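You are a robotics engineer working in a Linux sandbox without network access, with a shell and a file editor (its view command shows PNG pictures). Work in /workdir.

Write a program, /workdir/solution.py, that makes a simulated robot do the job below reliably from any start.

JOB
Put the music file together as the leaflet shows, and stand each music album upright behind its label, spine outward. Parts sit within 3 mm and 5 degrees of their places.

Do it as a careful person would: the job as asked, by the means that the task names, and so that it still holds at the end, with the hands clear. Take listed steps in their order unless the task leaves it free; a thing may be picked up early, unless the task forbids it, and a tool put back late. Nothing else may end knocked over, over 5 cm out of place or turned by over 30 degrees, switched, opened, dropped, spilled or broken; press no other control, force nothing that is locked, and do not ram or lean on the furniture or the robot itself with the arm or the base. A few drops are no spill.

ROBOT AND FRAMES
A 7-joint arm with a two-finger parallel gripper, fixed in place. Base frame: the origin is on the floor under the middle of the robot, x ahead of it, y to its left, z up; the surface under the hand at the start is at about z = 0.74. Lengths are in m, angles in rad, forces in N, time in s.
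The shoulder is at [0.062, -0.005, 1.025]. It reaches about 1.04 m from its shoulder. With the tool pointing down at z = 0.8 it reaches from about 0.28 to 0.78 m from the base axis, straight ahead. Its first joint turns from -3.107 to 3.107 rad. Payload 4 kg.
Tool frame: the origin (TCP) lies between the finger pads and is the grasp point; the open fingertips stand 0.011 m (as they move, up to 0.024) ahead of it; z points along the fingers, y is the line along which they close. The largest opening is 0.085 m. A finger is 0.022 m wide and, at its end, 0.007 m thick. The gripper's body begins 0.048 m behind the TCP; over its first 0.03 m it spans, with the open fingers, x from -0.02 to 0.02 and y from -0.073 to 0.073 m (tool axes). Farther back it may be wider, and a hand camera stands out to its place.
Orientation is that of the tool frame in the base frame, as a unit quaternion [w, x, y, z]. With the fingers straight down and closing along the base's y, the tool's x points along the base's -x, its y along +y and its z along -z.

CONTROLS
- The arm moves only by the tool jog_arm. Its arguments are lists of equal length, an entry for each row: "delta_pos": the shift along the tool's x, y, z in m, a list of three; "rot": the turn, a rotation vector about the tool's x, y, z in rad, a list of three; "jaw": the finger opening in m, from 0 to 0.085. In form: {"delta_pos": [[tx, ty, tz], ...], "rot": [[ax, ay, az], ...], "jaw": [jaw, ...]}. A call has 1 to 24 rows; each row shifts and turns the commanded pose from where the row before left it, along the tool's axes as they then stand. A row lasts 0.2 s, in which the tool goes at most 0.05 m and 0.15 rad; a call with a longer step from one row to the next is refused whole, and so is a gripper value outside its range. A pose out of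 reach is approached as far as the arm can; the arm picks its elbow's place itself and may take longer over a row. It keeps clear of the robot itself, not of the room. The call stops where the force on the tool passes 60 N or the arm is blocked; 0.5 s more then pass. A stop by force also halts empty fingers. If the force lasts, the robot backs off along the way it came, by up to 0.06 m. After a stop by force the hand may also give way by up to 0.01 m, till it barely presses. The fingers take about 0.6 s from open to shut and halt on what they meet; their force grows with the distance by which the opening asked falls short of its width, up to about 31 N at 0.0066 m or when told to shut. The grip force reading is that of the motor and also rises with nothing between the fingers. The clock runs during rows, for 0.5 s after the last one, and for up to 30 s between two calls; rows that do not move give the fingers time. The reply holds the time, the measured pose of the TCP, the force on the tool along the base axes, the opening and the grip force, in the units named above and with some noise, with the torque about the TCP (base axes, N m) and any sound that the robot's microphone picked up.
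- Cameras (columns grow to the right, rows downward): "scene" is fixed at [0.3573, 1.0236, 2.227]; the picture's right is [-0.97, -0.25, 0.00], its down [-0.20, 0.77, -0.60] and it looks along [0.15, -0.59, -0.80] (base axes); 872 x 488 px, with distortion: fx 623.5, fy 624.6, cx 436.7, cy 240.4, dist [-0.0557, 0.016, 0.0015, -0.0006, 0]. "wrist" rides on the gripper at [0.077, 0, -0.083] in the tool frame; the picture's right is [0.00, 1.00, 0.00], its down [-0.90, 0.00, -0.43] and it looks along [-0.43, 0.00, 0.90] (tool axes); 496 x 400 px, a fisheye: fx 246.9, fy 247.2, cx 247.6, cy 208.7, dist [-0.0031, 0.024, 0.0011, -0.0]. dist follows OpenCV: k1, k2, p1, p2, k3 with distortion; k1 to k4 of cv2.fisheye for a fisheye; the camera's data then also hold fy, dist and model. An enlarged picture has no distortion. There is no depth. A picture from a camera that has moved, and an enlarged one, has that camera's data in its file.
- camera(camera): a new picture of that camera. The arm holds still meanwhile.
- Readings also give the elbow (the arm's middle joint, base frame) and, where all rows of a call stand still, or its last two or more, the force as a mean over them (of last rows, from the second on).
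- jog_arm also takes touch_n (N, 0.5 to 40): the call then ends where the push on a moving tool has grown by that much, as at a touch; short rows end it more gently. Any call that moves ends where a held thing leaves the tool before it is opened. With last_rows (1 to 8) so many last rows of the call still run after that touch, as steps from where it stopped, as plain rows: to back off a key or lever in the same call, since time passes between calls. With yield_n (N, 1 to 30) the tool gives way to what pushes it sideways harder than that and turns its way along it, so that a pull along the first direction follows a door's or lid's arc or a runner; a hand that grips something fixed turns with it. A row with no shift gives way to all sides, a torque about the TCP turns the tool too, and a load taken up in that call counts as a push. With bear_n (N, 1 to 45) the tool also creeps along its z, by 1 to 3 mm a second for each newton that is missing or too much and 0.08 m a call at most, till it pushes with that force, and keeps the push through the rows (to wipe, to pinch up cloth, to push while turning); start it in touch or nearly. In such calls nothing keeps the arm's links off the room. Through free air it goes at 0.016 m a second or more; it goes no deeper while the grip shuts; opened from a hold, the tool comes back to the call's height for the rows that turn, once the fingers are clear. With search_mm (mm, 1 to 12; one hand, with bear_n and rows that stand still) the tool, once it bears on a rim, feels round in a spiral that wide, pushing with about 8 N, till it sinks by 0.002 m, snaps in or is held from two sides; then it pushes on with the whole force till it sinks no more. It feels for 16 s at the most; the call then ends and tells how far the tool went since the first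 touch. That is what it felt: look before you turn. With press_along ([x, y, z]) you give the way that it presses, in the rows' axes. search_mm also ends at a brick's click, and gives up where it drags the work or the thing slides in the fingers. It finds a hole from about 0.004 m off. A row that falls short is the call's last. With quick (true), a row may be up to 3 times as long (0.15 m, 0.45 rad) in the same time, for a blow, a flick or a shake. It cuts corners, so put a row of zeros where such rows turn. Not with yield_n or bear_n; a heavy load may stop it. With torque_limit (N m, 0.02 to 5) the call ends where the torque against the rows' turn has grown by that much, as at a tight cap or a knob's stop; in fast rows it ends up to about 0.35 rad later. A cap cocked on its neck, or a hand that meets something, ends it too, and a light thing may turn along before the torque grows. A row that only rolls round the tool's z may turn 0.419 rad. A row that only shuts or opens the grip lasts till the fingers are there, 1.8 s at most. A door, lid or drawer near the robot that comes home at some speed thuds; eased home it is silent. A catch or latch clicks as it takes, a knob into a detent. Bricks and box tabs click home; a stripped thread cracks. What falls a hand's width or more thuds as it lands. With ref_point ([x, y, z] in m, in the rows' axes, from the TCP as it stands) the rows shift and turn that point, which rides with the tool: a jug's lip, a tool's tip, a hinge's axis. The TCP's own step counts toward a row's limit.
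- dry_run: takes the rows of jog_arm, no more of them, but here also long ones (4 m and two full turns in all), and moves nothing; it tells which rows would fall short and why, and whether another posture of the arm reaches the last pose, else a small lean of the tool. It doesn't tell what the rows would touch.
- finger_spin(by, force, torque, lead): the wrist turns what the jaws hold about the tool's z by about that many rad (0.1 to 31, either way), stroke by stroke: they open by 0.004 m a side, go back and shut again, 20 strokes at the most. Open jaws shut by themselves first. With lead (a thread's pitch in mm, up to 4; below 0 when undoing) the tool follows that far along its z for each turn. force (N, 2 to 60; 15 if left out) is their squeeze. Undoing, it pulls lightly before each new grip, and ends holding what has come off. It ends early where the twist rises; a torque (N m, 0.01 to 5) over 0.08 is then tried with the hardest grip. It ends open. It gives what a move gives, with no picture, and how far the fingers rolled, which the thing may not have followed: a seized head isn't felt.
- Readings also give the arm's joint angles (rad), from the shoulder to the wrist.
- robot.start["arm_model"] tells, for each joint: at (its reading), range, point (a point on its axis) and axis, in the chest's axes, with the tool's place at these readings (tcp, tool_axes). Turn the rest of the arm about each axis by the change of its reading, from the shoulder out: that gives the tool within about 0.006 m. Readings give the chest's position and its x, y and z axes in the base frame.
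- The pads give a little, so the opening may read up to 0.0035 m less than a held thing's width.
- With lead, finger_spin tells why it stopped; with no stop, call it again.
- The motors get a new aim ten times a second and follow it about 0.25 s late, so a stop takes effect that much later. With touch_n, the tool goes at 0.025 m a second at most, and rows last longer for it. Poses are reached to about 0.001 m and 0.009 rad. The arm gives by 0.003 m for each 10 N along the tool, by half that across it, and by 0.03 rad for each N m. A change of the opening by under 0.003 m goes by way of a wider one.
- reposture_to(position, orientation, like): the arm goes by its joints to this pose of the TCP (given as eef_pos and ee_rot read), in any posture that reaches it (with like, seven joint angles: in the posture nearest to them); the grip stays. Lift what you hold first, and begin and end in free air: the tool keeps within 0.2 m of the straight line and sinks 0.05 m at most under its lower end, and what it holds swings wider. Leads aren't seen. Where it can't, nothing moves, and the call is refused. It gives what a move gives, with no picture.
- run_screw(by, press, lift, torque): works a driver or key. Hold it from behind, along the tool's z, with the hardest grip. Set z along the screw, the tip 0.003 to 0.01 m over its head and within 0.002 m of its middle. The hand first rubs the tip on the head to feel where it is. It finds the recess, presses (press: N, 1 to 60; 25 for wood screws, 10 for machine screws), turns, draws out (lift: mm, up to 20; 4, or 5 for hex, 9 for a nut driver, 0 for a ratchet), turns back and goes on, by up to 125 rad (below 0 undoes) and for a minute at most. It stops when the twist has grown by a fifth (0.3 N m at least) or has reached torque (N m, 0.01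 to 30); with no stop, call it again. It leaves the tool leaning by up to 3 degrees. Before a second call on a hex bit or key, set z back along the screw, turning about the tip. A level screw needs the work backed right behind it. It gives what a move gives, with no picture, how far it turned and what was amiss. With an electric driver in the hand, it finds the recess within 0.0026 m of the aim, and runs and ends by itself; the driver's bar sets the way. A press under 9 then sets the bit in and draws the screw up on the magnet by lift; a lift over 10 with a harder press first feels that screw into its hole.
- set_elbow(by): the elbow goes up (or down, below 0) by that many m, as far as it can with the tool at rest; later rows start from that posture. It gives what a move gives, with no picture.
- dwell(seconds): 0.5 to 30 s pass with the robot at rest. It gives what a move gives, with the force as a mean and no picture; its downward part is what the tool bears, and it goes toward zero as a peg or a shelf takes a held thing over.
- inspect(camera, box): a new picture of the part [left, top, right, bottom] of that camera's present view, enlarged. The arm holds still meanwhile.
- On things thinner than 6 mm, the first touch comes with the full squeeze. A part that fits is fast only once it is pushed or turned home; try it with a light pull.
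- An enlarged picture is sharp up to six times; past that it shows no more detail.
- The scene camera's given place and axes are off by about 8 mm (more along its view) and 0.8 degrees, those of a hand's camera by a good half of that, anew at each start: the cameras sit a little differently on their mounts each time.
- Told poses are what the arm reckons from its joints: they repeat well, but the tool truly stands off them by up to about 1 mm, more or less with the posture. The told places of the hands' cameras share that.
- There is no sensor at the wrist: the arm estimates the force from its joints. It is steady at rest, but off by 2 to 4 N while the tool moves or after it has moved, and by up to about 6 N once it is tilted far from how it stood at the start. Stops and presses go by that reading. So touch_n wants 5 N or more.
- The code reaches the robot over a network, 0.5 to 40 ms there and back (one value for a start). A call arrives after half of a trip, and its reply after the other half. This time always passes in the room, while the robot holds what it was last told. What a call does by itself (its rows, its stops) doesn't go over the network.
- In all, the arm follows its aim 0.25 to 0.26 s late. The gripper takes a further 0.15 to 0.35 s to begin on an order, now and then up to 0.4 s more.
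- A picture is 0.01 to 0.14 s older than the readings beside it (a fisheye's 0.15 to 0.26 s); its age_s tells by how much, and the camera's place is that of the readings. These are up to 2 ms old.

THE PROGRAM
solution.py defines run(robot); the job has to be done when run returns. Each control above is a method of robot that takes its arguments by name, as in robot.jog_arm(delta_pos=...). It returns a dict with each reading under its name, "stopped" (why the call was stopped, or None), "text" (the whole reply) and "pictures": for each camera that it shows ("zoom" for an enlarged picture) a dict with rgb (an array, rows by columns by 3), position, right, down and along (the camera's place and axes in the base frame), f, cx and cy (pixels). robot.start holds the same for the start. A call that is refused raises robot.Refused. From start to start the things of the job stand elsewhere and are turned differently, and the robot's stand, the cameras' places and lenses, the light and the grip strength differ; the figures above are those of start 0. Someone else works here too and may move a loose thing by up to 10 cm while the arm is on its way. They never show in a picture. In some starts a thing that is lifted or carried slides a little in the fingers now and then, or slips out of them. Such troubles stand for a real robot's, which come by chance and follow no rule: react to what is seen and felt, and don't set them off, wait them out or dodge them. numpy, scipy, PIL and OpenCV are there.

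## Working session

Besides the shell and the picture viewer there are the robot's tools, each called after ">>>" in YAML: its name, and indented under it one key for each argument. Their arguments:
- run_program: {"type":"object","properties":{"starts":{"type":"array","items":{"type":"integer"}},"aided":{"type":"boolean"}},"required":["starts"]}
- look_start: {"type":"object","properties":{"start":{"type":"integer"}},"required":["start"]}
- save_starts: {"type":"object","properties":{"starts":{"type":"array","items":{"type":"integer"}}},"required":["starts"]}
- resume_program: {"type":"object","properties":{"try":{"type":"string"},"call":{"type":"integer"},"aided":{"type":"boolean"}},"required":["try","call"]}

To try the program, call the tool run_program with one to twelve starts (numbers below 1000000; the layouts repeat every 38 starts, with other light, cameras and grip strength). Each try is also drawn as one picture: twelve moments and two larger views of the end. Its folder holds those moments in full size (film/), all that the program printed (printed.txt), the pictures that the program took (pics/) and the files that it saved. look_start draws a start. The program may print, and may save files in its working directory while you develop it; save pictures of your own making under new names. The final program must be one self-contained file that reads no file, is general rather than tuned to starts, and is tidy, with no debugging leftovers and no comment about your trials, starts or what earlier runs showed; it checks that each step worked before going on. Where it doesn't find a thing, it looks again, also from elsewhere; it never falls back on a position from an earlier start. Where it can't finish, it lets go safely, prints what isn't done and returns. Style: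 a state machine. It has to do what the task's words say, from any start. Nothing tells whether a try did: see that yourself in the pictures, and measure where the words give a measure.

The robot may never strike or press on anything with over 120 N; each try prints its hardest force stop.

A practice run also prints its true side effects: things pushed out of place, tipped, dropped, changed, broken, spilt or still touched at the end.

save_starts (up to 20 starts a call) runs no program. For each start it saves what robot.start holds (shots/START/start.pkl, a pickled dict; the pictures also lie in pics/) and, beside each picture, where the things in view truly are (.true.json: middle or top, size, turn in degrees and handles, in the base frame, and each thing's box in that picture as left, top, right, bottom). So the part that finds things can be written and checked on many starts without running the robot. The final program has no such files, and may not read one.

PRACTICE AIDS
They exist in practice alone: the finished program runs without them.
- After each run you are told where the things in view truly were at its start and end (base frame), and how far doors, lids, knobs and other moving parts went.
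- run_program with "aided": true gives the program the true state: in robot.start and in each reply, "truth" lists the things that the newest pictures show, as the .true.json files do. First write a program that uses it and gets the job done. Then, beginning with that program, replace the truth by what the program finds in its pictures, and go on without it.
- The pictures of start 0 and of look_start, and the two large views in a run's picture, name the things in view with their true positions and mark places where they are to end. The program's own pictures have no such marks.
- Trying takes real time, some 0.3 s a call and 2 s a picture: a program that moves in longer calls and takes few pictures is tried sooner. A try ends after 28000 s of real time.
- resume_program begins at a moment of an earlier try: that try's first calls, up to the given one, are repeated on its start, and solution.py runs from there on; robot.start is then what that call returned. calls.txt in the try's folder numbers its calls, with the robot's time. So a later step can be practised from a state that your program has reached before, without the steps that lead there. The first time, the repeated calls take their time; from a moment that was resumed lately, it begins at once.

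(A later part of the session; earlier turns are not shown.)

```bash
cd /workdir; cat dev/s/c_vision.py
```

```text
# ---------------------------------------------------------------- seeing

CAMERA_MOUNT = shift(77, 0, -83) @ pitch(-25.5) @ yaw(90)


def crosses(origin, targets, boxes):
    """For each target, whether the way to it from the origin runs through one of the boxes."""
    rays = targets - origin
    rays = np.where(abs(rays) < 1e-9, 1e-9, rays)[:, None]
    first, second = (boxes[:, 0] + 0.2 - origin) / rays, (boxes[:, 1] - 0.2 - origin) / rays
    enter, leave = np.minimum(first, second).max(2), np.maximum(first, second).min(2)
    return ((enter < leave) & (enter < 1) & (leave > 0)).any(1)


class View:
    """A picture of the hand camera. lens holds the error of its mount and focal length."""

    def __init__(self, picture, opening, lens, balance):
        self.image = cv2.GaussianBlur(np.float32(picture["rgb"] * balance), (0, 0), 0.7)
        axes = np.array([picture["right"], picture["down"], picture["along"]]).T
        self.told = frame(Rotation.from_matrix(axes).as_matrix(),
                          np.multiply(picture["position"], 1000))
        self.tool = self.told @ inv(CAMERA_MOUNT)
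        self.focal = np.array([picture["f"], picture.get("fy", picture["f"])])
        self.centre = np.array([picture["cx"], picture["cy"]])
        self.fisheye = np.r_[1, picture["dist"]] if picture.get("model") == "fisheye" else None
        self.lens = lens
        half = opening / 2
        self.hand = np.array([[(-13, half - 0.5, -25), (13, half + 14, 26)],
                              [(-13, -half - 14, -25), (13, 0.5 - half, 26)],
                              [(-21, half - 0.5, -45), (21, half + 36, -17)],
                              [(-21, -half - 36, -45), (21, 0.5 - half, -17)],
                              [(-22, -76, -160), (22, 76, -46)]])

    def camera(self, lens=None):
        return self.told @ twist(self.lens if lens is None else lens)

    def project(self, points, lens=None):
        lens = self.lens if lens is None else lens
        local = apply(inv(self.camera(lens)), points)
        if self.fisheye is None:
            scale = 1 / np.maximum(local[..., 2], 1e-3)
        else:
            radius = np.hypot(local[..., 0], local[..., 1]) + 1e-9
            angle = np.arctan2(radius, local[..., 2])
            scale = angle * np.polyval(self.fisheye[::-1], angle ** 2) / radius
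        return self.centre + local[..., :2] * scale[..., None] * self.focal * (1 + lens[6] / 100)

    def contains(self, pixels, margin=4):
        size = np.array(self.image.shape[1::-1])
        return ((pixels > margin) & (pixels < size - 1 - margin)).all(-1)

    def shows(self, points, solids=()):
        """Which points lie in the picture, behind neither the hand nor a (shape, pose) solid."""
        clear = self.contains(self.project(points))
        eye = self.camera()[:3, 3]
        for boxes, pose in [(self.hand, self.tool)] + [(s.boxes, p) for s, p in solids]:
            clear &= ~crosses(apply(inv(pose), eye), apply(inv(pose), points), boxes)
        return clear

    def sample(self, pixels):
        rows_columns = [pixels[..., 1], pixels[..., 0]]
        return np.stack([map_coordinates(self.image[..., channel], rows_columns, order=1,
                                         mode="nearest") for channel in range(3)], -1)


def likeness(rgb, colour):
    """From 0 to 1, how much pixels have the named colour."""
    hsv = cv2.cvtColor(np.float32(rgb).reshape(-1, 1, 3), cv2.COLOR_RGB2HSV)
    hue, saturation, value = np.moveaxis(hsv.reshape(np.shape(rgb)), -1, 0)
    middle, spread, palest, deepest = COLOURS[colour]
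    off = abs((hue - middle + 180) % 360 - 180) / spread
    return (np.clip(3 - 2 * off, 0, 1) * np.clip((value - 18) / 14, 0, 1)
            * np.clip(1 + np.minimum(saturation - palest, deepest - saturation) / 0.1, 0, 1))


class Scan:
    """Scores a shape at every shift within the plane of a pose, for several turns about its z."""

    def __init__(self, shape, pose, views, span, turns, step, colour=None, solids=()):
        self.pose, self.views, self.step, self.colour = pose, views, step, colour
        self.turns, self.solids, self.layers = turns, solids, {}
        self.span = np.ceil(np.divide(span, step)).astype(int)
        outline = np.r_[shape.points, shape.painted, shape.bare]
        rim = np.max([abs(apply(yaw(turn), outline)[:, :2]).max(0) for turn in turns], 0)
        self.rim = (rim / step).astype(int) + 2
        self.scores = np.array([np.float32(self.score(shape, yaw(turn))) for turn in turns])
        self.layers.clear()

    def places(self, span, height):
        xs, ys = np.mgrid[-span[0]:span[0] + 1, -span[1]:span[1] + 1] * self.step
        return apply(self.pose, np.stack([xs, ys, np.full(xs.shape, height)], -1))

    def layer(self, height):
        """The pictures laid onto a plane: edge strength in eight directions, then the colour."""
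        height = round(height / self.step) * self.step
        if height in self.layers:
            return self.layers[height]
        points = self.places(self.span + self.rim, height)
        size, coarse = points.shape[:2], points[::4, ::4]
        edges, paint = np.zeros((8, *size), np.float32), np.ones(size, np.float32)
        seen = np.zeros(size, np.float32)
        for view in self.views:
            rays = coarse - view.camera()[:3, 3]
            shown = view.shows(coarse.reshape(-1, 3), self.solids).reshape(coarse.shape[:2])
            shown &= norm(rays[..., :2], axis=2) < -1.3 * rays[..., 2]
            if not shown.any():
                continue
            shown = shown.repeat(4, 0).repeat(4, 1)[:size[0], :size[1]]
            flat = cv2.remap(view.image, np.float32(view.project(points)), None, cv2.INTER_LINEAR)
            dx, dy = np.gradient(cv2.GaussianBlur(flat, (0, 0), 0.6), axis=(0, 1))
            xx, xy, yy = (dx * dx).sum(2), (dx * dy).sum(2), (dy * dy).sum(2)
            steep = [np.sqrt(np.maximum(xx * c * c + 2 * xy * c * s + yy * s * s, 0))
                     for c, s in np.float32([(np.cos(a), np.sin(a)) for a in np.arange(8) * np.pi / 8])]
            for k in range(8):
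                edges[k] += shown * np.maximum(steep[k] - steep[k - 4], 0) / (steep[k] + 8)
            if self.colour:
                paint = np.where(shown, np.minimum(paint, likeness(flat, self.colour)), paint)
            seen += shown
        lacking = np.maximum(min(2, len(self.views)) - seen, 0)
        self.layers[height] = np.float16(np.r_[edges + 0.15 * lacking, [paint * seen]] / (seen + lacking))
        return self.layers[height]

    def mean(self, points, channels):
        total = np.zeros(2 * self.span + 1, np.float32)
        for point, channel in zip(points, channels):
            x, y = self.rim + np.round(point[:2] / self.step).astype(int)
            total += self.layer(point[2])[channel, x:x + total.shape[0], y:y + total.shape[1]]
        return total / max(1, len(points))

    def score(self, shape, turn):
        """High only where the edges on all sides show, and the colour fills the shape alone."""
        points, inward = apply(turn, shape.points), apply(turn, shape.inward)
        directions = np.round(np.arctan2(inward[:, 1], inward[:, 0]) * 8 / np.pi).astype(int) % 8
        sides = [np.equal(shape.groups, group) for group in sorted(set(shape.groups))]
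        score = np.exp(np.average([np.log(self.mean(points[side], directions[side]) + 0.05)
                                   for side in sides], 0, [side.sum() ** 0.5 for side in sides]))
        if self.colour:
            paint = self.mean(apply(turn, shape.painted), itertools.repeat(8))
            spill = self.mean(apply(turn, shape.bare), itertools.repeat(8))
            score = score * (0.1 + 0.9 * paint) * (1 - 0.7 * spill)
        return score

    def best(self, taken=()):
        """The best (pose, score) that keeps off the footprints of some (shape, pose) solids."""
        places, scores = self.places(self.span, 0), self.scores
        for shape, pose in taken:
            near = abs(apply(inv(pose), places)[..., :2]) < shape.size[:2] / 2 + 12
            scores = scores * ~near.all(2)
        k, i, j = np.unravel_index(scores.argmax(), scores.shape)
        return frame(self.pose[:3, :3], places[i, j]) @ yaw(self.turns[k]), float(scores[k, i, j])


class Matches:
    """The edges that a view shows within some mm of where a shape's edges are expected."""

    def __init__(self, shape, pose, view, radius, solids=()):
        points = apply(pose, shape.points)
        index = np.flatnonzero(view.shows(points, [(shape, pose), *solids]))
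        self.view, self.expected = view, len(index)
        pixels = view.project(points[index])
        along = view.project(apply(pose, (shape.points + 0.1 * shape.along)[index])) - pixels
        inward = view.project(apply(pose, (shape.points + 0.1 * shape.inward)[index])) - pixels
        along /= norm(along, axis=1, keepdims=True) + 1e-12
        normal = along[:, ::-1] * (-1, 1)
        normal *= np.where((inward * normal).sum(1) < 0, -1, 1)[:, None]
        self.scale = view.focal[0] / norm(points - view.camera()[:3, 3], axis=1).mean()
        extent = max(2.0, radius * self.scale)
        offsets = np.arange(-extent - 1.5, extent + 1.51, 0.5)
        across = pixels[:, None] + normal[:, None] * offsets[:, None]
        profile = np.mean([view.sample(across + k * along[:, None]) for k in (-1.5, 0, 1.5)], 0)
        slope, offsets = (profile[:, 4:] - profile[:, :-4]) / 2, offsets[3:-3]
        slope = slope.mean(2) if shape.pale else norm(slope, axis=2) / np.sqrt(3)
        before, top, after = slope[:, :-2], slope[:, 1:-1], slope[:, 2:]
        peaks = top * (top >= np.maximum(before, after)) * np.exp(-0.5 * (offsets / extent) ** 2)
        peak = peaks.argmax(1)
        before, top, after = (part[np.arange(len(peak)), peak] for part in (before, top, after))
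        found = peaks.max(1) > 1.5
        offset = offsets[peak] + (before - after) / np.minimum(before - 2 * top + after, -1e-6) / 4
        self.index, self.normal = index[found], normal[found]
        self.points = shape.points[self.index]
        self.pixels = (pixels + normal * offset[:, None])[found]
        self.weight = np.minimum(top[found] / 8, 1)

    def misses(self, pose, lens=None):
        """How far the edges found lie from those of the shape at this pose, in mm."""
        pixels = self.view.project(apply(pose, self.points), lens)
        return ((pixels - self.pixels) * self.normal).sum(1) / self.scale

    def tolerance(self):
        return max(0.25, 0.45 / self.scale)


def robust_solve(misses, weights, values, sigmas):
    """Gauss-Newton with Cauchy weights, and a prior that draws the values toward zero."""
    values, free = np.array(values, float), np.flatnonzero(sigmas)
    prior = np.diag(1 / np.square(np.array(sigmas, float)[free]))
    for _ in range(5):
        now = misses(values)
        slopes = np.array([(misses(values + 0.01 * unit) - now) / 0.01
                           for unit in np.eye(len(values))[free]])
        weighted = slopes * weights / (1 + (now / 2) ** 2)
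        values[free] -= np.linalg.solve(weighted @ slopes.T + prior,
                                        weighted @ now + prior @ values[free])
    return values


def fit(shape, pose, views, sigmas, radii=(1.5, 1.0, 0.7), solids=()):
    """Refine a pose. Also gives the share of the edges in view that are where they should be."""
    values = np.zeros(6)
    for radius in radii:
        sets = [Matches(shape, pose @ twist(values), view, radius, solids) for view in views]

        def misses(values):
            return np.concatenate([m.misses(pose @ twist(values)) / m.tolerance() for m in sets])

        values = robust_solve(misses, np.concatenate([m.weight for m in sets]), values, sigmas)
    support = (abs(misses(values)) < 2.5).sum() / max(12, sum(m.expected for m in sets))
    return pose @ twist(values), support


def calibrate(views, poses, lens):
    """Find the camera's error from views of the file and its pose in each. Gives the true pose."""
    sigmas = np.r_[4, 4, 8, 0.7, 0.7, 0.7, 0.3, 9, 9, 9, 0, 0, 2, [0.3] * 3 * len(views)]
    values = np.r_[lens, np.zeros(len(sigmas) - 7)]
    start = shift(*poses[0][:3, 3]) @ yaw(heading(poses[0]))

    def placed(values):
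        return [shift(*play) @ start @ twist(values[7:13]) for play in values[13:].reshape(-1, 3)]

    def misses(values):
        return np.concatenate([m.misses(pose, values[:7]) / m.tolerance()
                               for m, pose in zip(sets, placed(values))])

    for radius in (1.0, 1.0, 0.7):
        sets = [Matches(FILE, pose, view, radius) for view, pose in zip(views, poses)]
        for _ in range(2):
            values = robust_solve(misses, np.concatenate([m.weight for m in sets]) / 4, values, sigmas)
        lens[:], poses = values[:7], placed(values)
    support = (abs(misses(values)) < 2.5).sum() / max(1, sum(m.expected for m in sets))
    return start @ twist(values[7:13]), support


def end_evidence(shape, pose, view, drops, end, back, colour):
    """For each drop below the pose, how clearly the part's edge runs up to this end and stops."""
    def pixels(offset):
        return view.project(apply(pose, np.add(end, offset)) - drops[:, None] * (0, 0, 1))

    def colours(steps, side):
        return view.sample(tip[:, None] + back[:, None] * steps[:, None] + across[:, None] * side)

    def contrast(a, b):
        difference = norm(a - b, axis=-1)
        return difference / (difference + 20)

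    def stripe(steps):
        half = shape.size[1] / 2
        sides = [np.max([contrast(colours(steps, side * inner), colours(steps, side * (half + 1.3)))
                         for inner in (0, half - 0.5)], 0) for side in (-1, 1)]
        return (np.minimum(*sides) * (likeness(colours(steps, 0), colour) if colour else 1)).mean(1)

    tip = pixels((0, 0, 0))
    across, back = pixels((0, 1, 0)) - tip, pixels(back) - tip
    back /= norm(back, axis=1, keepdims=True)
    near, far = np.linspace(0.4, 1.4, 4), np.linspace(1.5, 6, 6)
    stops = [np.maximum(stripe(steps) - stripe(-steps) + 0.15, 0)
             for steps in (part * norm(across, axis=1).mean() for part in (near, far))]
    cut = np.mean([contrast(colours(np.array([2.0]), side), colours(np.array([-2.0]), side))[:, 0]
                   for side in np.array([-0.2, 0, 0.2]) * shape.size[1]], 0)
    return cut * np.sqrt(stops[0] * stops[1]) * view.contains(tip)


def find_sag(shape, pose, view, colour, expected, least):
    """How far below a pose the held part hangs, from where its ends show, and how clearly."""
    drops = np.arange(min(-7, least - 5), 45, 0.2)
    score = np.mean([maximum_filter1d(end_evidence(shape, pose, view, drops, *end, colour), spread)
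                     for end in shape.ends for spread in (1, 13)], 0)
    score *= np.interp(drops, (least - 3, least - 1.5), (0.5, 1))
    score *= np.interp(abs(drops - expected), (1.5, 2.5, 45), (1, 0.8, 0.55))
    return drops[score.argmax()], score.max()


def read_order(view, beyond):
    """The albums' colours from left to right in the leaflet's largest drawing, or None."""
    rows, columns = np.indices(view.image.shape[:2])
    rays = np.dstack([(np.dstack([columns, rows]) - view.centre) / view.focal, np.ones(rows.shape)])
    camera = inv(beyond) @ view.camera()
    rays = rays @ camera[:3, :3].T
    ahead = camera[0, 3] + rays[..., 0] * camera[2, 3] / np.maximum(-rays[..., 2], 1e-3) > 0
    masks = {colour: np.float32((likeness(view.image, colour) > 0.5) & ahead) for colour in ALBUM_COLOURS}
    window = int(view.focal[0] * 0.15)
    paper = np.float32(view.image.min(2) > 0.7 * view.image.max(2))
    amount = np.min([cv2.blur(mask, (window, window)) for mask in masks.values()], 0)
    amount *= cv2.blur(paper, (2 * window, 2 * window)) > 0.5
    if amount.max() < 0.01:
        return None
    row, column = np.unravel_index(cv2.blur(amount, (window // 2, window // 2)).argmax(), rows.shape)
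    near = np.hypot(rows - row, columns - column) < 0.75 * window
    middles = {}
    for colour, mask in masks.items():
        count, _, stats, centres = cv2.connectedComponentsWithStats(np.uint8(mask * near))
        if count < 2:
            return None
        middles[colour] = centres[1 + stats[1:, cv2.CC_STAT_AREA].argmax(), 0]
    gaps = np.diff(sorted(middles.values()))
    return sorted(middles, key=middles.get) if gaps.min() > 0.4 * np.median(gaps) else None


class Eye:
    """Takes the hand camera's pictures."""

    def __init__(self, robot, arm):
        self.robot, self.arm = robot, arm
        self.lens, self.balance = np.zeros(7), np.ones(3)
        self.first = self.view(robot.start["pictures"]["wrist"])

    def view(self, picture):
        return View(picture, self.arm.opening, self.lens, self.balance)

    def wide(self):
        return self.view(self.robot.camera(camera="wrist")["pictures"]["wrist"])

    def close(self, points):
        """An enlarged picture of the part of the view that holds these points."""
        pixels = self.first.project(apply(self.first.tool @ inv(self.arm.aim), points))
        size = np.array(self.first.image.shape[1::-1])
        low, high = np.clip(pixels.min(0) - 12, 0, size), np.clip(pixels.max(0) + 12, 0, size)
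        half = np.clip((high - low).max(), 100, 300) / 2
        middle = np.clip((low + high) / 2, half, size - half)
        box = [int(value) for value in np.r_[middle - half, middle + half]]
        return self.view(self.robot.inspect(camera="wrist", box=box)["pictures"]["zoom"])
```

```bash
cd /workdir; cat dev/s/d_arm.py; cat dev/z_debug.py; cat dev/sub.py; cat dev/sl.sh; cat dev/t.py
```

```text
# ---------------------------------------------------------------- moving

class Trouble(Exception):
    """A step did not work out."""


class Blocked(Trouble):
    """The hand or the held part met something."""


class Dropped(Trouble):
    """The held part has left the fingers."""


class Slid(Trouble):
    """The held part no longer hangs in the fingers as it has to."""


class Stuck(Trouble):
    """The held part does not go into its place, and may have turned in the fingers."""


class Unseen(Trouble):
    """A thing does not show where it was looked for."""


class Arm:
    """Moves the tool through poses and keeps the latest readings."""

    FARTHEST, NEAREST = 722.0, 270.0

    def __init__(self, robot):
        self.robot = robot
        model = robot.start["arm_model"]
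        chest = frame(np.transpose(robot.start["chest axes"]),
                      np.multiply(robot.start["chest position"], 1000))
        self.zero, self.limits = np.array(model["at"]), np.array(model["range"])
        self.pivots = apply(chest, np.multiply(model["point"], 1000))
        self.axes = np.array(model["axis"]) @ chest[:3, :3].T
        self.axes /= norm(self.axes, axis=1, keepdims=True)
        self.home = chest @ frame(Rotation.from_matrix(np.transpose(model["tool_axes"])).as_matrix(),
                                  np.multiply(model["tcp"], 1000))
        self.shoulder, self.wrist = self.pivots[1], apply(inv(self.home), self.pivots[5])
        self.jaw, self.holding = 85.0, False
        self.read(robot.start)
        self.aim = self.pose

    def read(self, reply):
        w, x, y, z = reply["ee_rot"]
        self.pose = frame(Rotation.from_quat([x, y, z, w]).as_matrix(),
                          np.multiply(reply["eef_pos"], 1000))
        self.force = np.array(reply.get("mean force", reply["contact_force"]))
        self.opening = reply["gripper_width"] * 1000
        self.joints = np.array(reply["joint angles"])
        return reply

    def stretch(self, pose):
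        return norm(apply(pose, self.wrist) - self.shoulder)

    def reachable(self, pose):
        """The pose, drawn back where it is too far for the arm and raised where it is too near."""
        for _ in range(200):
            if self.stretch(pose) > self.FARTHEST:
                pose = shift(x=-2) @ pose
            elif self.stretch(pose) < self.NEAREST:
                pose = shift(z=2) @ pose
        return pose

    def forward(self, joints):
        """The tool's pose at these joint angles, and its Jacobian."""
        motion, pivots, axes = np.eye(4), [], []
        for pivot, axis, angle in zip(self.pivots, self.axes, joints - self.zero):
            pivots.append(apply(motion, pivot))
            axes.append(motion[:3, :3] @ axis)
            motion = motion @ twist(np.r_[pivot, np.degrees(axis * angle)]) @ shift(*-pivot)
        pose = motion @ self.home
        return pose, np.r_[np.cross(axes, pose[:3, 3] - pivots).T / 300, np.transpose(axes)]

    def posture(self, goal):
        """Joint angles for a pose, with the elbow on top and the forearm hardly rolled."""
        x, y, _ = apply(goal, self.wrist) - self.shoulder
        lean = np.arccos(-goal[2, 2])
        joints = np.array([np.arctan2(y, x), 0.3, 0, 1.5, 0, 1.4 - 1.5 * lean, 0])
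        for count in range(60):
            pose, jacobian = self.forward(joints)
            error = np.r_[(goal[:3, 3] - pose[:3, 3]) / 300, np.radians(untwist(goal @ inv(pose))[3:])]
            solver = jacobian.T @ inv(jacobian @ jacobian.T + 1e-3 * np.eye(6))
            elbow = -np.eye(7)[2] * joints[2] * (count < 45)
            change = solver @ error + (np.eye(7) - solver @ jacobian) @ elbow
            joints = np.clip(joints + change / max(1, abs(change).max() / 0.3), *self.limits.T)
        return joints

    def swing(self, goal):
        """Go through free air by the joints, ending in a well-defined posture."""
        x, y, z, w = Rotation.from_matrix(goal[:3, :3]).as_quat()
        try:
            reply = self.robot.reposture_to(position=(goal[:3, 3] / 1000).tolist(),
                                            orientation=[w, x, y, z],
                                            like=self.posture(goal).tolist())
        except self.robot.Refused:
            self.move(goal)
        else:
            self.settle(self.read(reply), goal)

    def move(self, *goals, step=45.0, turn=8.0, rest=2, touch=None):
        """Go along straight lines, by at most step and turn in each row, then rest some rows."""
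        poses = [self.aim]
        for goal in goals:
            start = poses[-1]
            line, arc = goal[:3, 3] - start[:3, 3], untwist(inv(start) @ goal) * (0, 0, 0, 1, 1, 1)
            count = int(max(1, np.ceil(norm(line) / step - 1e-6), np.ceil(norm(arc) / turn - 1e-6)))
            poses += [shift(*line * k / count) @ start @ twist(arc * k / count)
                      for k in range(1, count + 1)]
        poses += poses[-1:] * rest
        for first in range(0, len(poses) - 1, 24):
            batch = poses[first:first + 25]
            rows = np.array([untwist(inv(a) @ b) for a, b in zip(batch, batch[1:])])
            reply = self.robot.jog_arm(delta_pos=(rows[:, :3] / 1000).tolist(),
                                       rot=np.radians(rows[:, 3:]).tolist(),
                                       jaw=[self.jaw / 1000] * len(rows),
                                       **({"touch_n": touch} if touch else {}))
            self.settle(self.read(reply), batch[-1])

    def settle(self, reply, goal):
        arrived = not reply["stopped"] and distance(self.pose, goal) < 8
        self.aim = goal if arrived else self.pose
        if self.holding and (self.opening < 1.2 or "left the tool" in (reply["stopped"] or "")):
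            self.holding = False
            raise Dropped("the part left the fingers")
        if not arrived:
            raise Blocked(reply["stopped"] or "the arm fell short")

    def grip(self, opening):
        self.jaw, self.holding = opening, False
        self.move(self.aim, rest=0)

    def rise(self, height, **options):
        """Go straight up to a height of the tool, drawing back as the arm's reach demands."""
        way = height - self.aim[2, 3]
        if way > 0.5:
            shares = np.linspace(0, 1, 2 + int(way / 45))[1:]
            self.move(*(self.reachable(shift(z=way * share) @ self.aim) for share in shares), **options)




# ================================================================ DEV WRAPPER (not part of the final program)
import pickle, builtins, traceback
np.set_printoptions(precision=1, suppress=True, linewidth=220)
class D: n = 0; t = 0; truth = []; job = None; last = {}; stop_after = None
def log(*a):
    with open('log.txt', 'a') as f: builtins.print(f'{D.t:5.0f}', *a, file=f)
def print(*a): log('PRINT', *a); builtins.print(f'{D.t:.0f}', *a)
NAMES = {'mirror panel': 'mirror panel', 'divider': 'file divider', 'label': 'file label', 'album': 'music album'}
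def terr(name, shape, pose):
    c = apply(pose, (0, 0, shape.size[2] / 2)); L = [t for t in D.truth if t['name'] == name]
    if not L: return ''
    t = min(L, key=lambda t: norm(np.multiply(t['centre'], 1e3) - c))
    return f"err {c - np.multiply(t['centre'], 1e3)} tyaw {t['yaw']} tilt {t['tilt']}"
def perr(part, pose=None): return terr(NAMES[part.kind.name], part.kind.shape, part.pose if pose is None else pose)
def pz(P): return np.r_[P[:3, 3], heading(P)]
def wrap(cls, name, after=None, before=None):
    f = getattr(cls, name) if cls else globals()[name]
    def g(*a, **k):
        if before: before(*a, **k)
        r = f(*a, **k)
        if after: after(r, *a, **k)
        return r
    setattr(cls, name, g) if cls else globals().__setitem__(name, g)
def note(reply):
    D.t = reply.get('t', D.t)
    if reply.get('truth'): D.truth = reply['truth']
    for l in reply.get('text', '').split('\n'):
        if 'heard' in l: log('   SOUND', l[:120])
class Spy:
    def __init__(s, r): s.r = r; s.start = r.start; s.Refused = r.Refused
    def __getattr__(s, n):
        def f(**k):
            try: o = getattr(s.r, n)(**k)
            except s.r.Refused as e: log('   REFUSED', n, str(e)[:200]); raise
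            note(o)
            if o['stopped']: log('   STOP', n, o['stopped'].split(';')[0][:110], 'F', o.get('contact_force'))
            if n == 'reposture_to' and abs(np.subtract(o['joint angles'], k['like'])).max() > 0.3: log('   POSTURE', np.round(k['like'], 2).tolist(), o['joint angles'])
            return o
        return f
def saved(v, eye, picture):
    D.n += 1; j = D.job
    pickle.dump(dict(pic=picture, w=eye.arm.opening / 1e3, lens=eye.lens.copy(), balance=eye.balance, truth=D.truth,
        file=j and j.file, held=j and j.held, part=j and j.part and (j.part.kind.name, j.part.kind is STANDING, j.part.colour, j.part.pose),
        parts=j and [(p.kind.name, p.kind is STANDING, p.colour, p.goal, p.pose, p.done) for p in j.parts]), open(f'v{D.n:03d}.pkl', 'wb'))
wrap(Eye, 'view', saved)
wrap(Scan, 'best', lambda r, *a, **k: D.last.__setitem__('scan', max(round(r[1], 2), D.last.get('scan', 0))) or D.last.setdefault('scans', []).append(round(r[1], 2)))
wrap(None, 'fit', lambda r, *a, **k: D.last.setdefault('fit', []).append(round(float(r[1]), 2)))
wrap(None, 'find_sag', lambda r, *a, **k: log('   sag', f'v{D.n}', np.round(r, 2).tolist()))
wrap(None, 'read_order', lambda r, *a, **k: log('   order', f'v{D.n}', r))
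wrap(None, 'calibrate', lambda r, v, p, lens: log('   cal', np.round(lens, 2).tolist(), pz(r[0]), round(r[1], 2), terr('music file', FILE, r[0]), take()))
def take():
    s = f"v{D.n} scan {D.last.get('scan')} fit {D.last.get('fit')}"; D.last.clear(); return s
wrap(Job, 'measure', lambda r, j, p, *a: log('   measure', take(), pz(p.pose), perr(p)))
wrap(Job, 'track_file', lambda r, j, v: log('   file', take(), pz(j.file), terr('music file', FILE, j.file)))
wrap(Job, 'check_hold', lambda r, j: log('   hold', take(), 'grip', inv(j.held)[:3, 3], perr(j.part, j.arm.aim @ j.held)))
wrap(Job, 'verify', lambda r, j, p, v: log('   verify', p.name(), take(), untwist(inv(j.file @ p.goal) @ p.pose), p.done, perr(p)))
wrap(Job, 'react', lambda r, j, s, t: log('   REACT', take(), '->', r.name))
def surveyed(r, j):
    log('   scores', f'v{D.n}', D.last.get('scans')); D.last.clear()
    for p in j.parts:
        if not p.done: log('     ', p.name(), None if p.pose is None else (pz(inv(j.file) @ p.pose), perr(p)))
    if D.stop_after == 'survey': raise SystemExit
wrap(Job, 'survey', surveyed)
_feel = Job.feel_down
def feel(j, path, start, end, *a, **k):
    D.forces = []
    try:
        for h in _feel(j, path, start, end, *a, **k): D.forces.append(f'BEAR@{h:.0f}'); yield h
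    finally: log('   feel', start, ' '.join(D.forces[-26:])); D.forces = None
Job.feel_down = feel; D.forces = None
wrap(Job, 'bring', lambda r, j, *a, **k: D.forces is not None and D.forces.append(f'{j.arm.force[2]:.1f}'))
wrap(Job, 'lower', lambda r, j, *a: log('   lower', round(r, 1), 'F', j.arm.force))
for _s in State:
    if _s is not State.DONE: wrap(Job, _s.name.lower(), before=lambda j, _s=_s: log(_s.name, j.part.name() if j.part else '', j.arm.joints, take() if D.last else ''))
def run(robot):
    D.job = None; job = Job(Spy(robot)); D.job = job
    try: job.run()
    except SystemExit: pass
    except Exception: print(traceback.format_exc()[-900:])
    for t in D.truth: log('END', t['name'], t['centre'], t['yaw'], t['tilt'])
def sub(p,pairs):
    p='/workdir/dev/'+p; s=open(p).read()
    for a,b in pairs:
        if isinstance(a,tuple):
            assert s.count(a[0])==1,(a[0],s.count(a[0])); i=s.index(a[0]); j=s.index(a[1],i); s=s[:i]+b+s[j:]
        else:
            assert s.count(a)==1,(a,s.count(a)); s=s.replace(a,b)
    open(p,'w').write(s)
#!/bin/bash
# short log: sl.sh DIR from to
awk -v a=${2:-0} -v b=${3:-99999} '$1>=a && $1<=b' /workdir/runs/$1/log.txt | grep -v -E '^ *[0-9]+ (CHOOSE|GRASP|CARRY|INSERT|CHECK)|^ *[0-9]+       ' | sed -E 's/ +/ /g; s/\[ /[/g; s/ \]/]/g; s/scan None //; s/tyaw -?[0-9.]+ //; s/(LOCATE [a-z ]+)\[.*/\1/' | awk '/ sag /{printf "%s %s%s ", $1, $4,$5; s=1; next} {if(s){$1=""}; s=0; print}' | cut -c1-200
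import pickle,glob,time,sys,os
os.chdir('/workdir')
for f in sorted(glob.glob('dev/s/[a-c]_*.py')): exec(compile(open(f).read(),f,'exec'),globals()) if 0 else None
exec(compile(''.join(open(f).read() for f in sorted(glob.glob('dev/s/[a-e]_*.py'))),'sol','exec'),globals())
sys.path.insert(0,'dev'); from mont import mont
np.set_printoptions(precision=2,suppress=True,linewidth=200)
def load(f,lens):
    p=pickle.load(open(f if f.endswith('.pkl') else f+'.pkl','rb')); v=View(p['pic'],p['w']*1e3,lens,p.get('balance',np.ones(3))); v.truth=p['truth']; v.name=f; return v
def tr(v,name): return [t for t in v.truth if t['name']==name]
def overlay(v,items,z=2,solids=()):
    im=cv2.resize(v.image[...,::-1].clip(0,255).astype(np.uint8),None,fx=z,fy=z,interpolation=cv2.INTER_CUBIC)
    for sh,P in items:
        X=apply(P,sh.points); ok=v.shows(X,[(sh,P),*solids])
        for u,o in zip(v.project(X),ok):
            if abs(u).max()<5000: cv2.circle(im,(int(u[0]*z+z/2),int(u[1]*z+z/2)),1,(0,255,255) if o else (255,0,0),-1)
    cv2.putText(im,v.name[-14:],(3,14),0,0.5,(0,255,255),1)
    return im
def pz(P): return np.r_[P[:3,3],heading(P)]
KINDS={'mirror panel':MIRROR,'divider':WALL,'label':TAG,'album':LYING}
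def L(run,n):
    f=f'runs/{run}/v{n:03d}.pkl'; p=pickle.load(open(f,'rb')); v=load(f,p['lens']); v.p=p; v.name=f'{run[:3]}.{run[9:]} v{n}'
    if p['part']: v.kind=STANDING if p['part'][1] else KINDS[p['part'][0]]; v.colour=p['part'][2]
    return v
def bgr(v,z=1):
    im=cv2.resize((255*(v.image[...,::-1].clip(0,255)/255)**0.75).astype(np.uint8),None,fx=z,fy=z,interpolation=cv2.INTER_CUBIC if z>=1 else cv2.INTER_AREA); cv2.putText(im,v.name,(3,14),0,0.5,(0,255,255),1); return im
def marks(v,pts,z=1,im=None,col=(0,255,255)):
    im=bgr(v,z) if im is None else im
    for u in v.project(np.array(pts)): 
        if abs(u).max()<5000: cv2.circle(im,(int(u[0]*z+z/2),int(u[1]*z+z/2)),2,col,-1)
    return im
```

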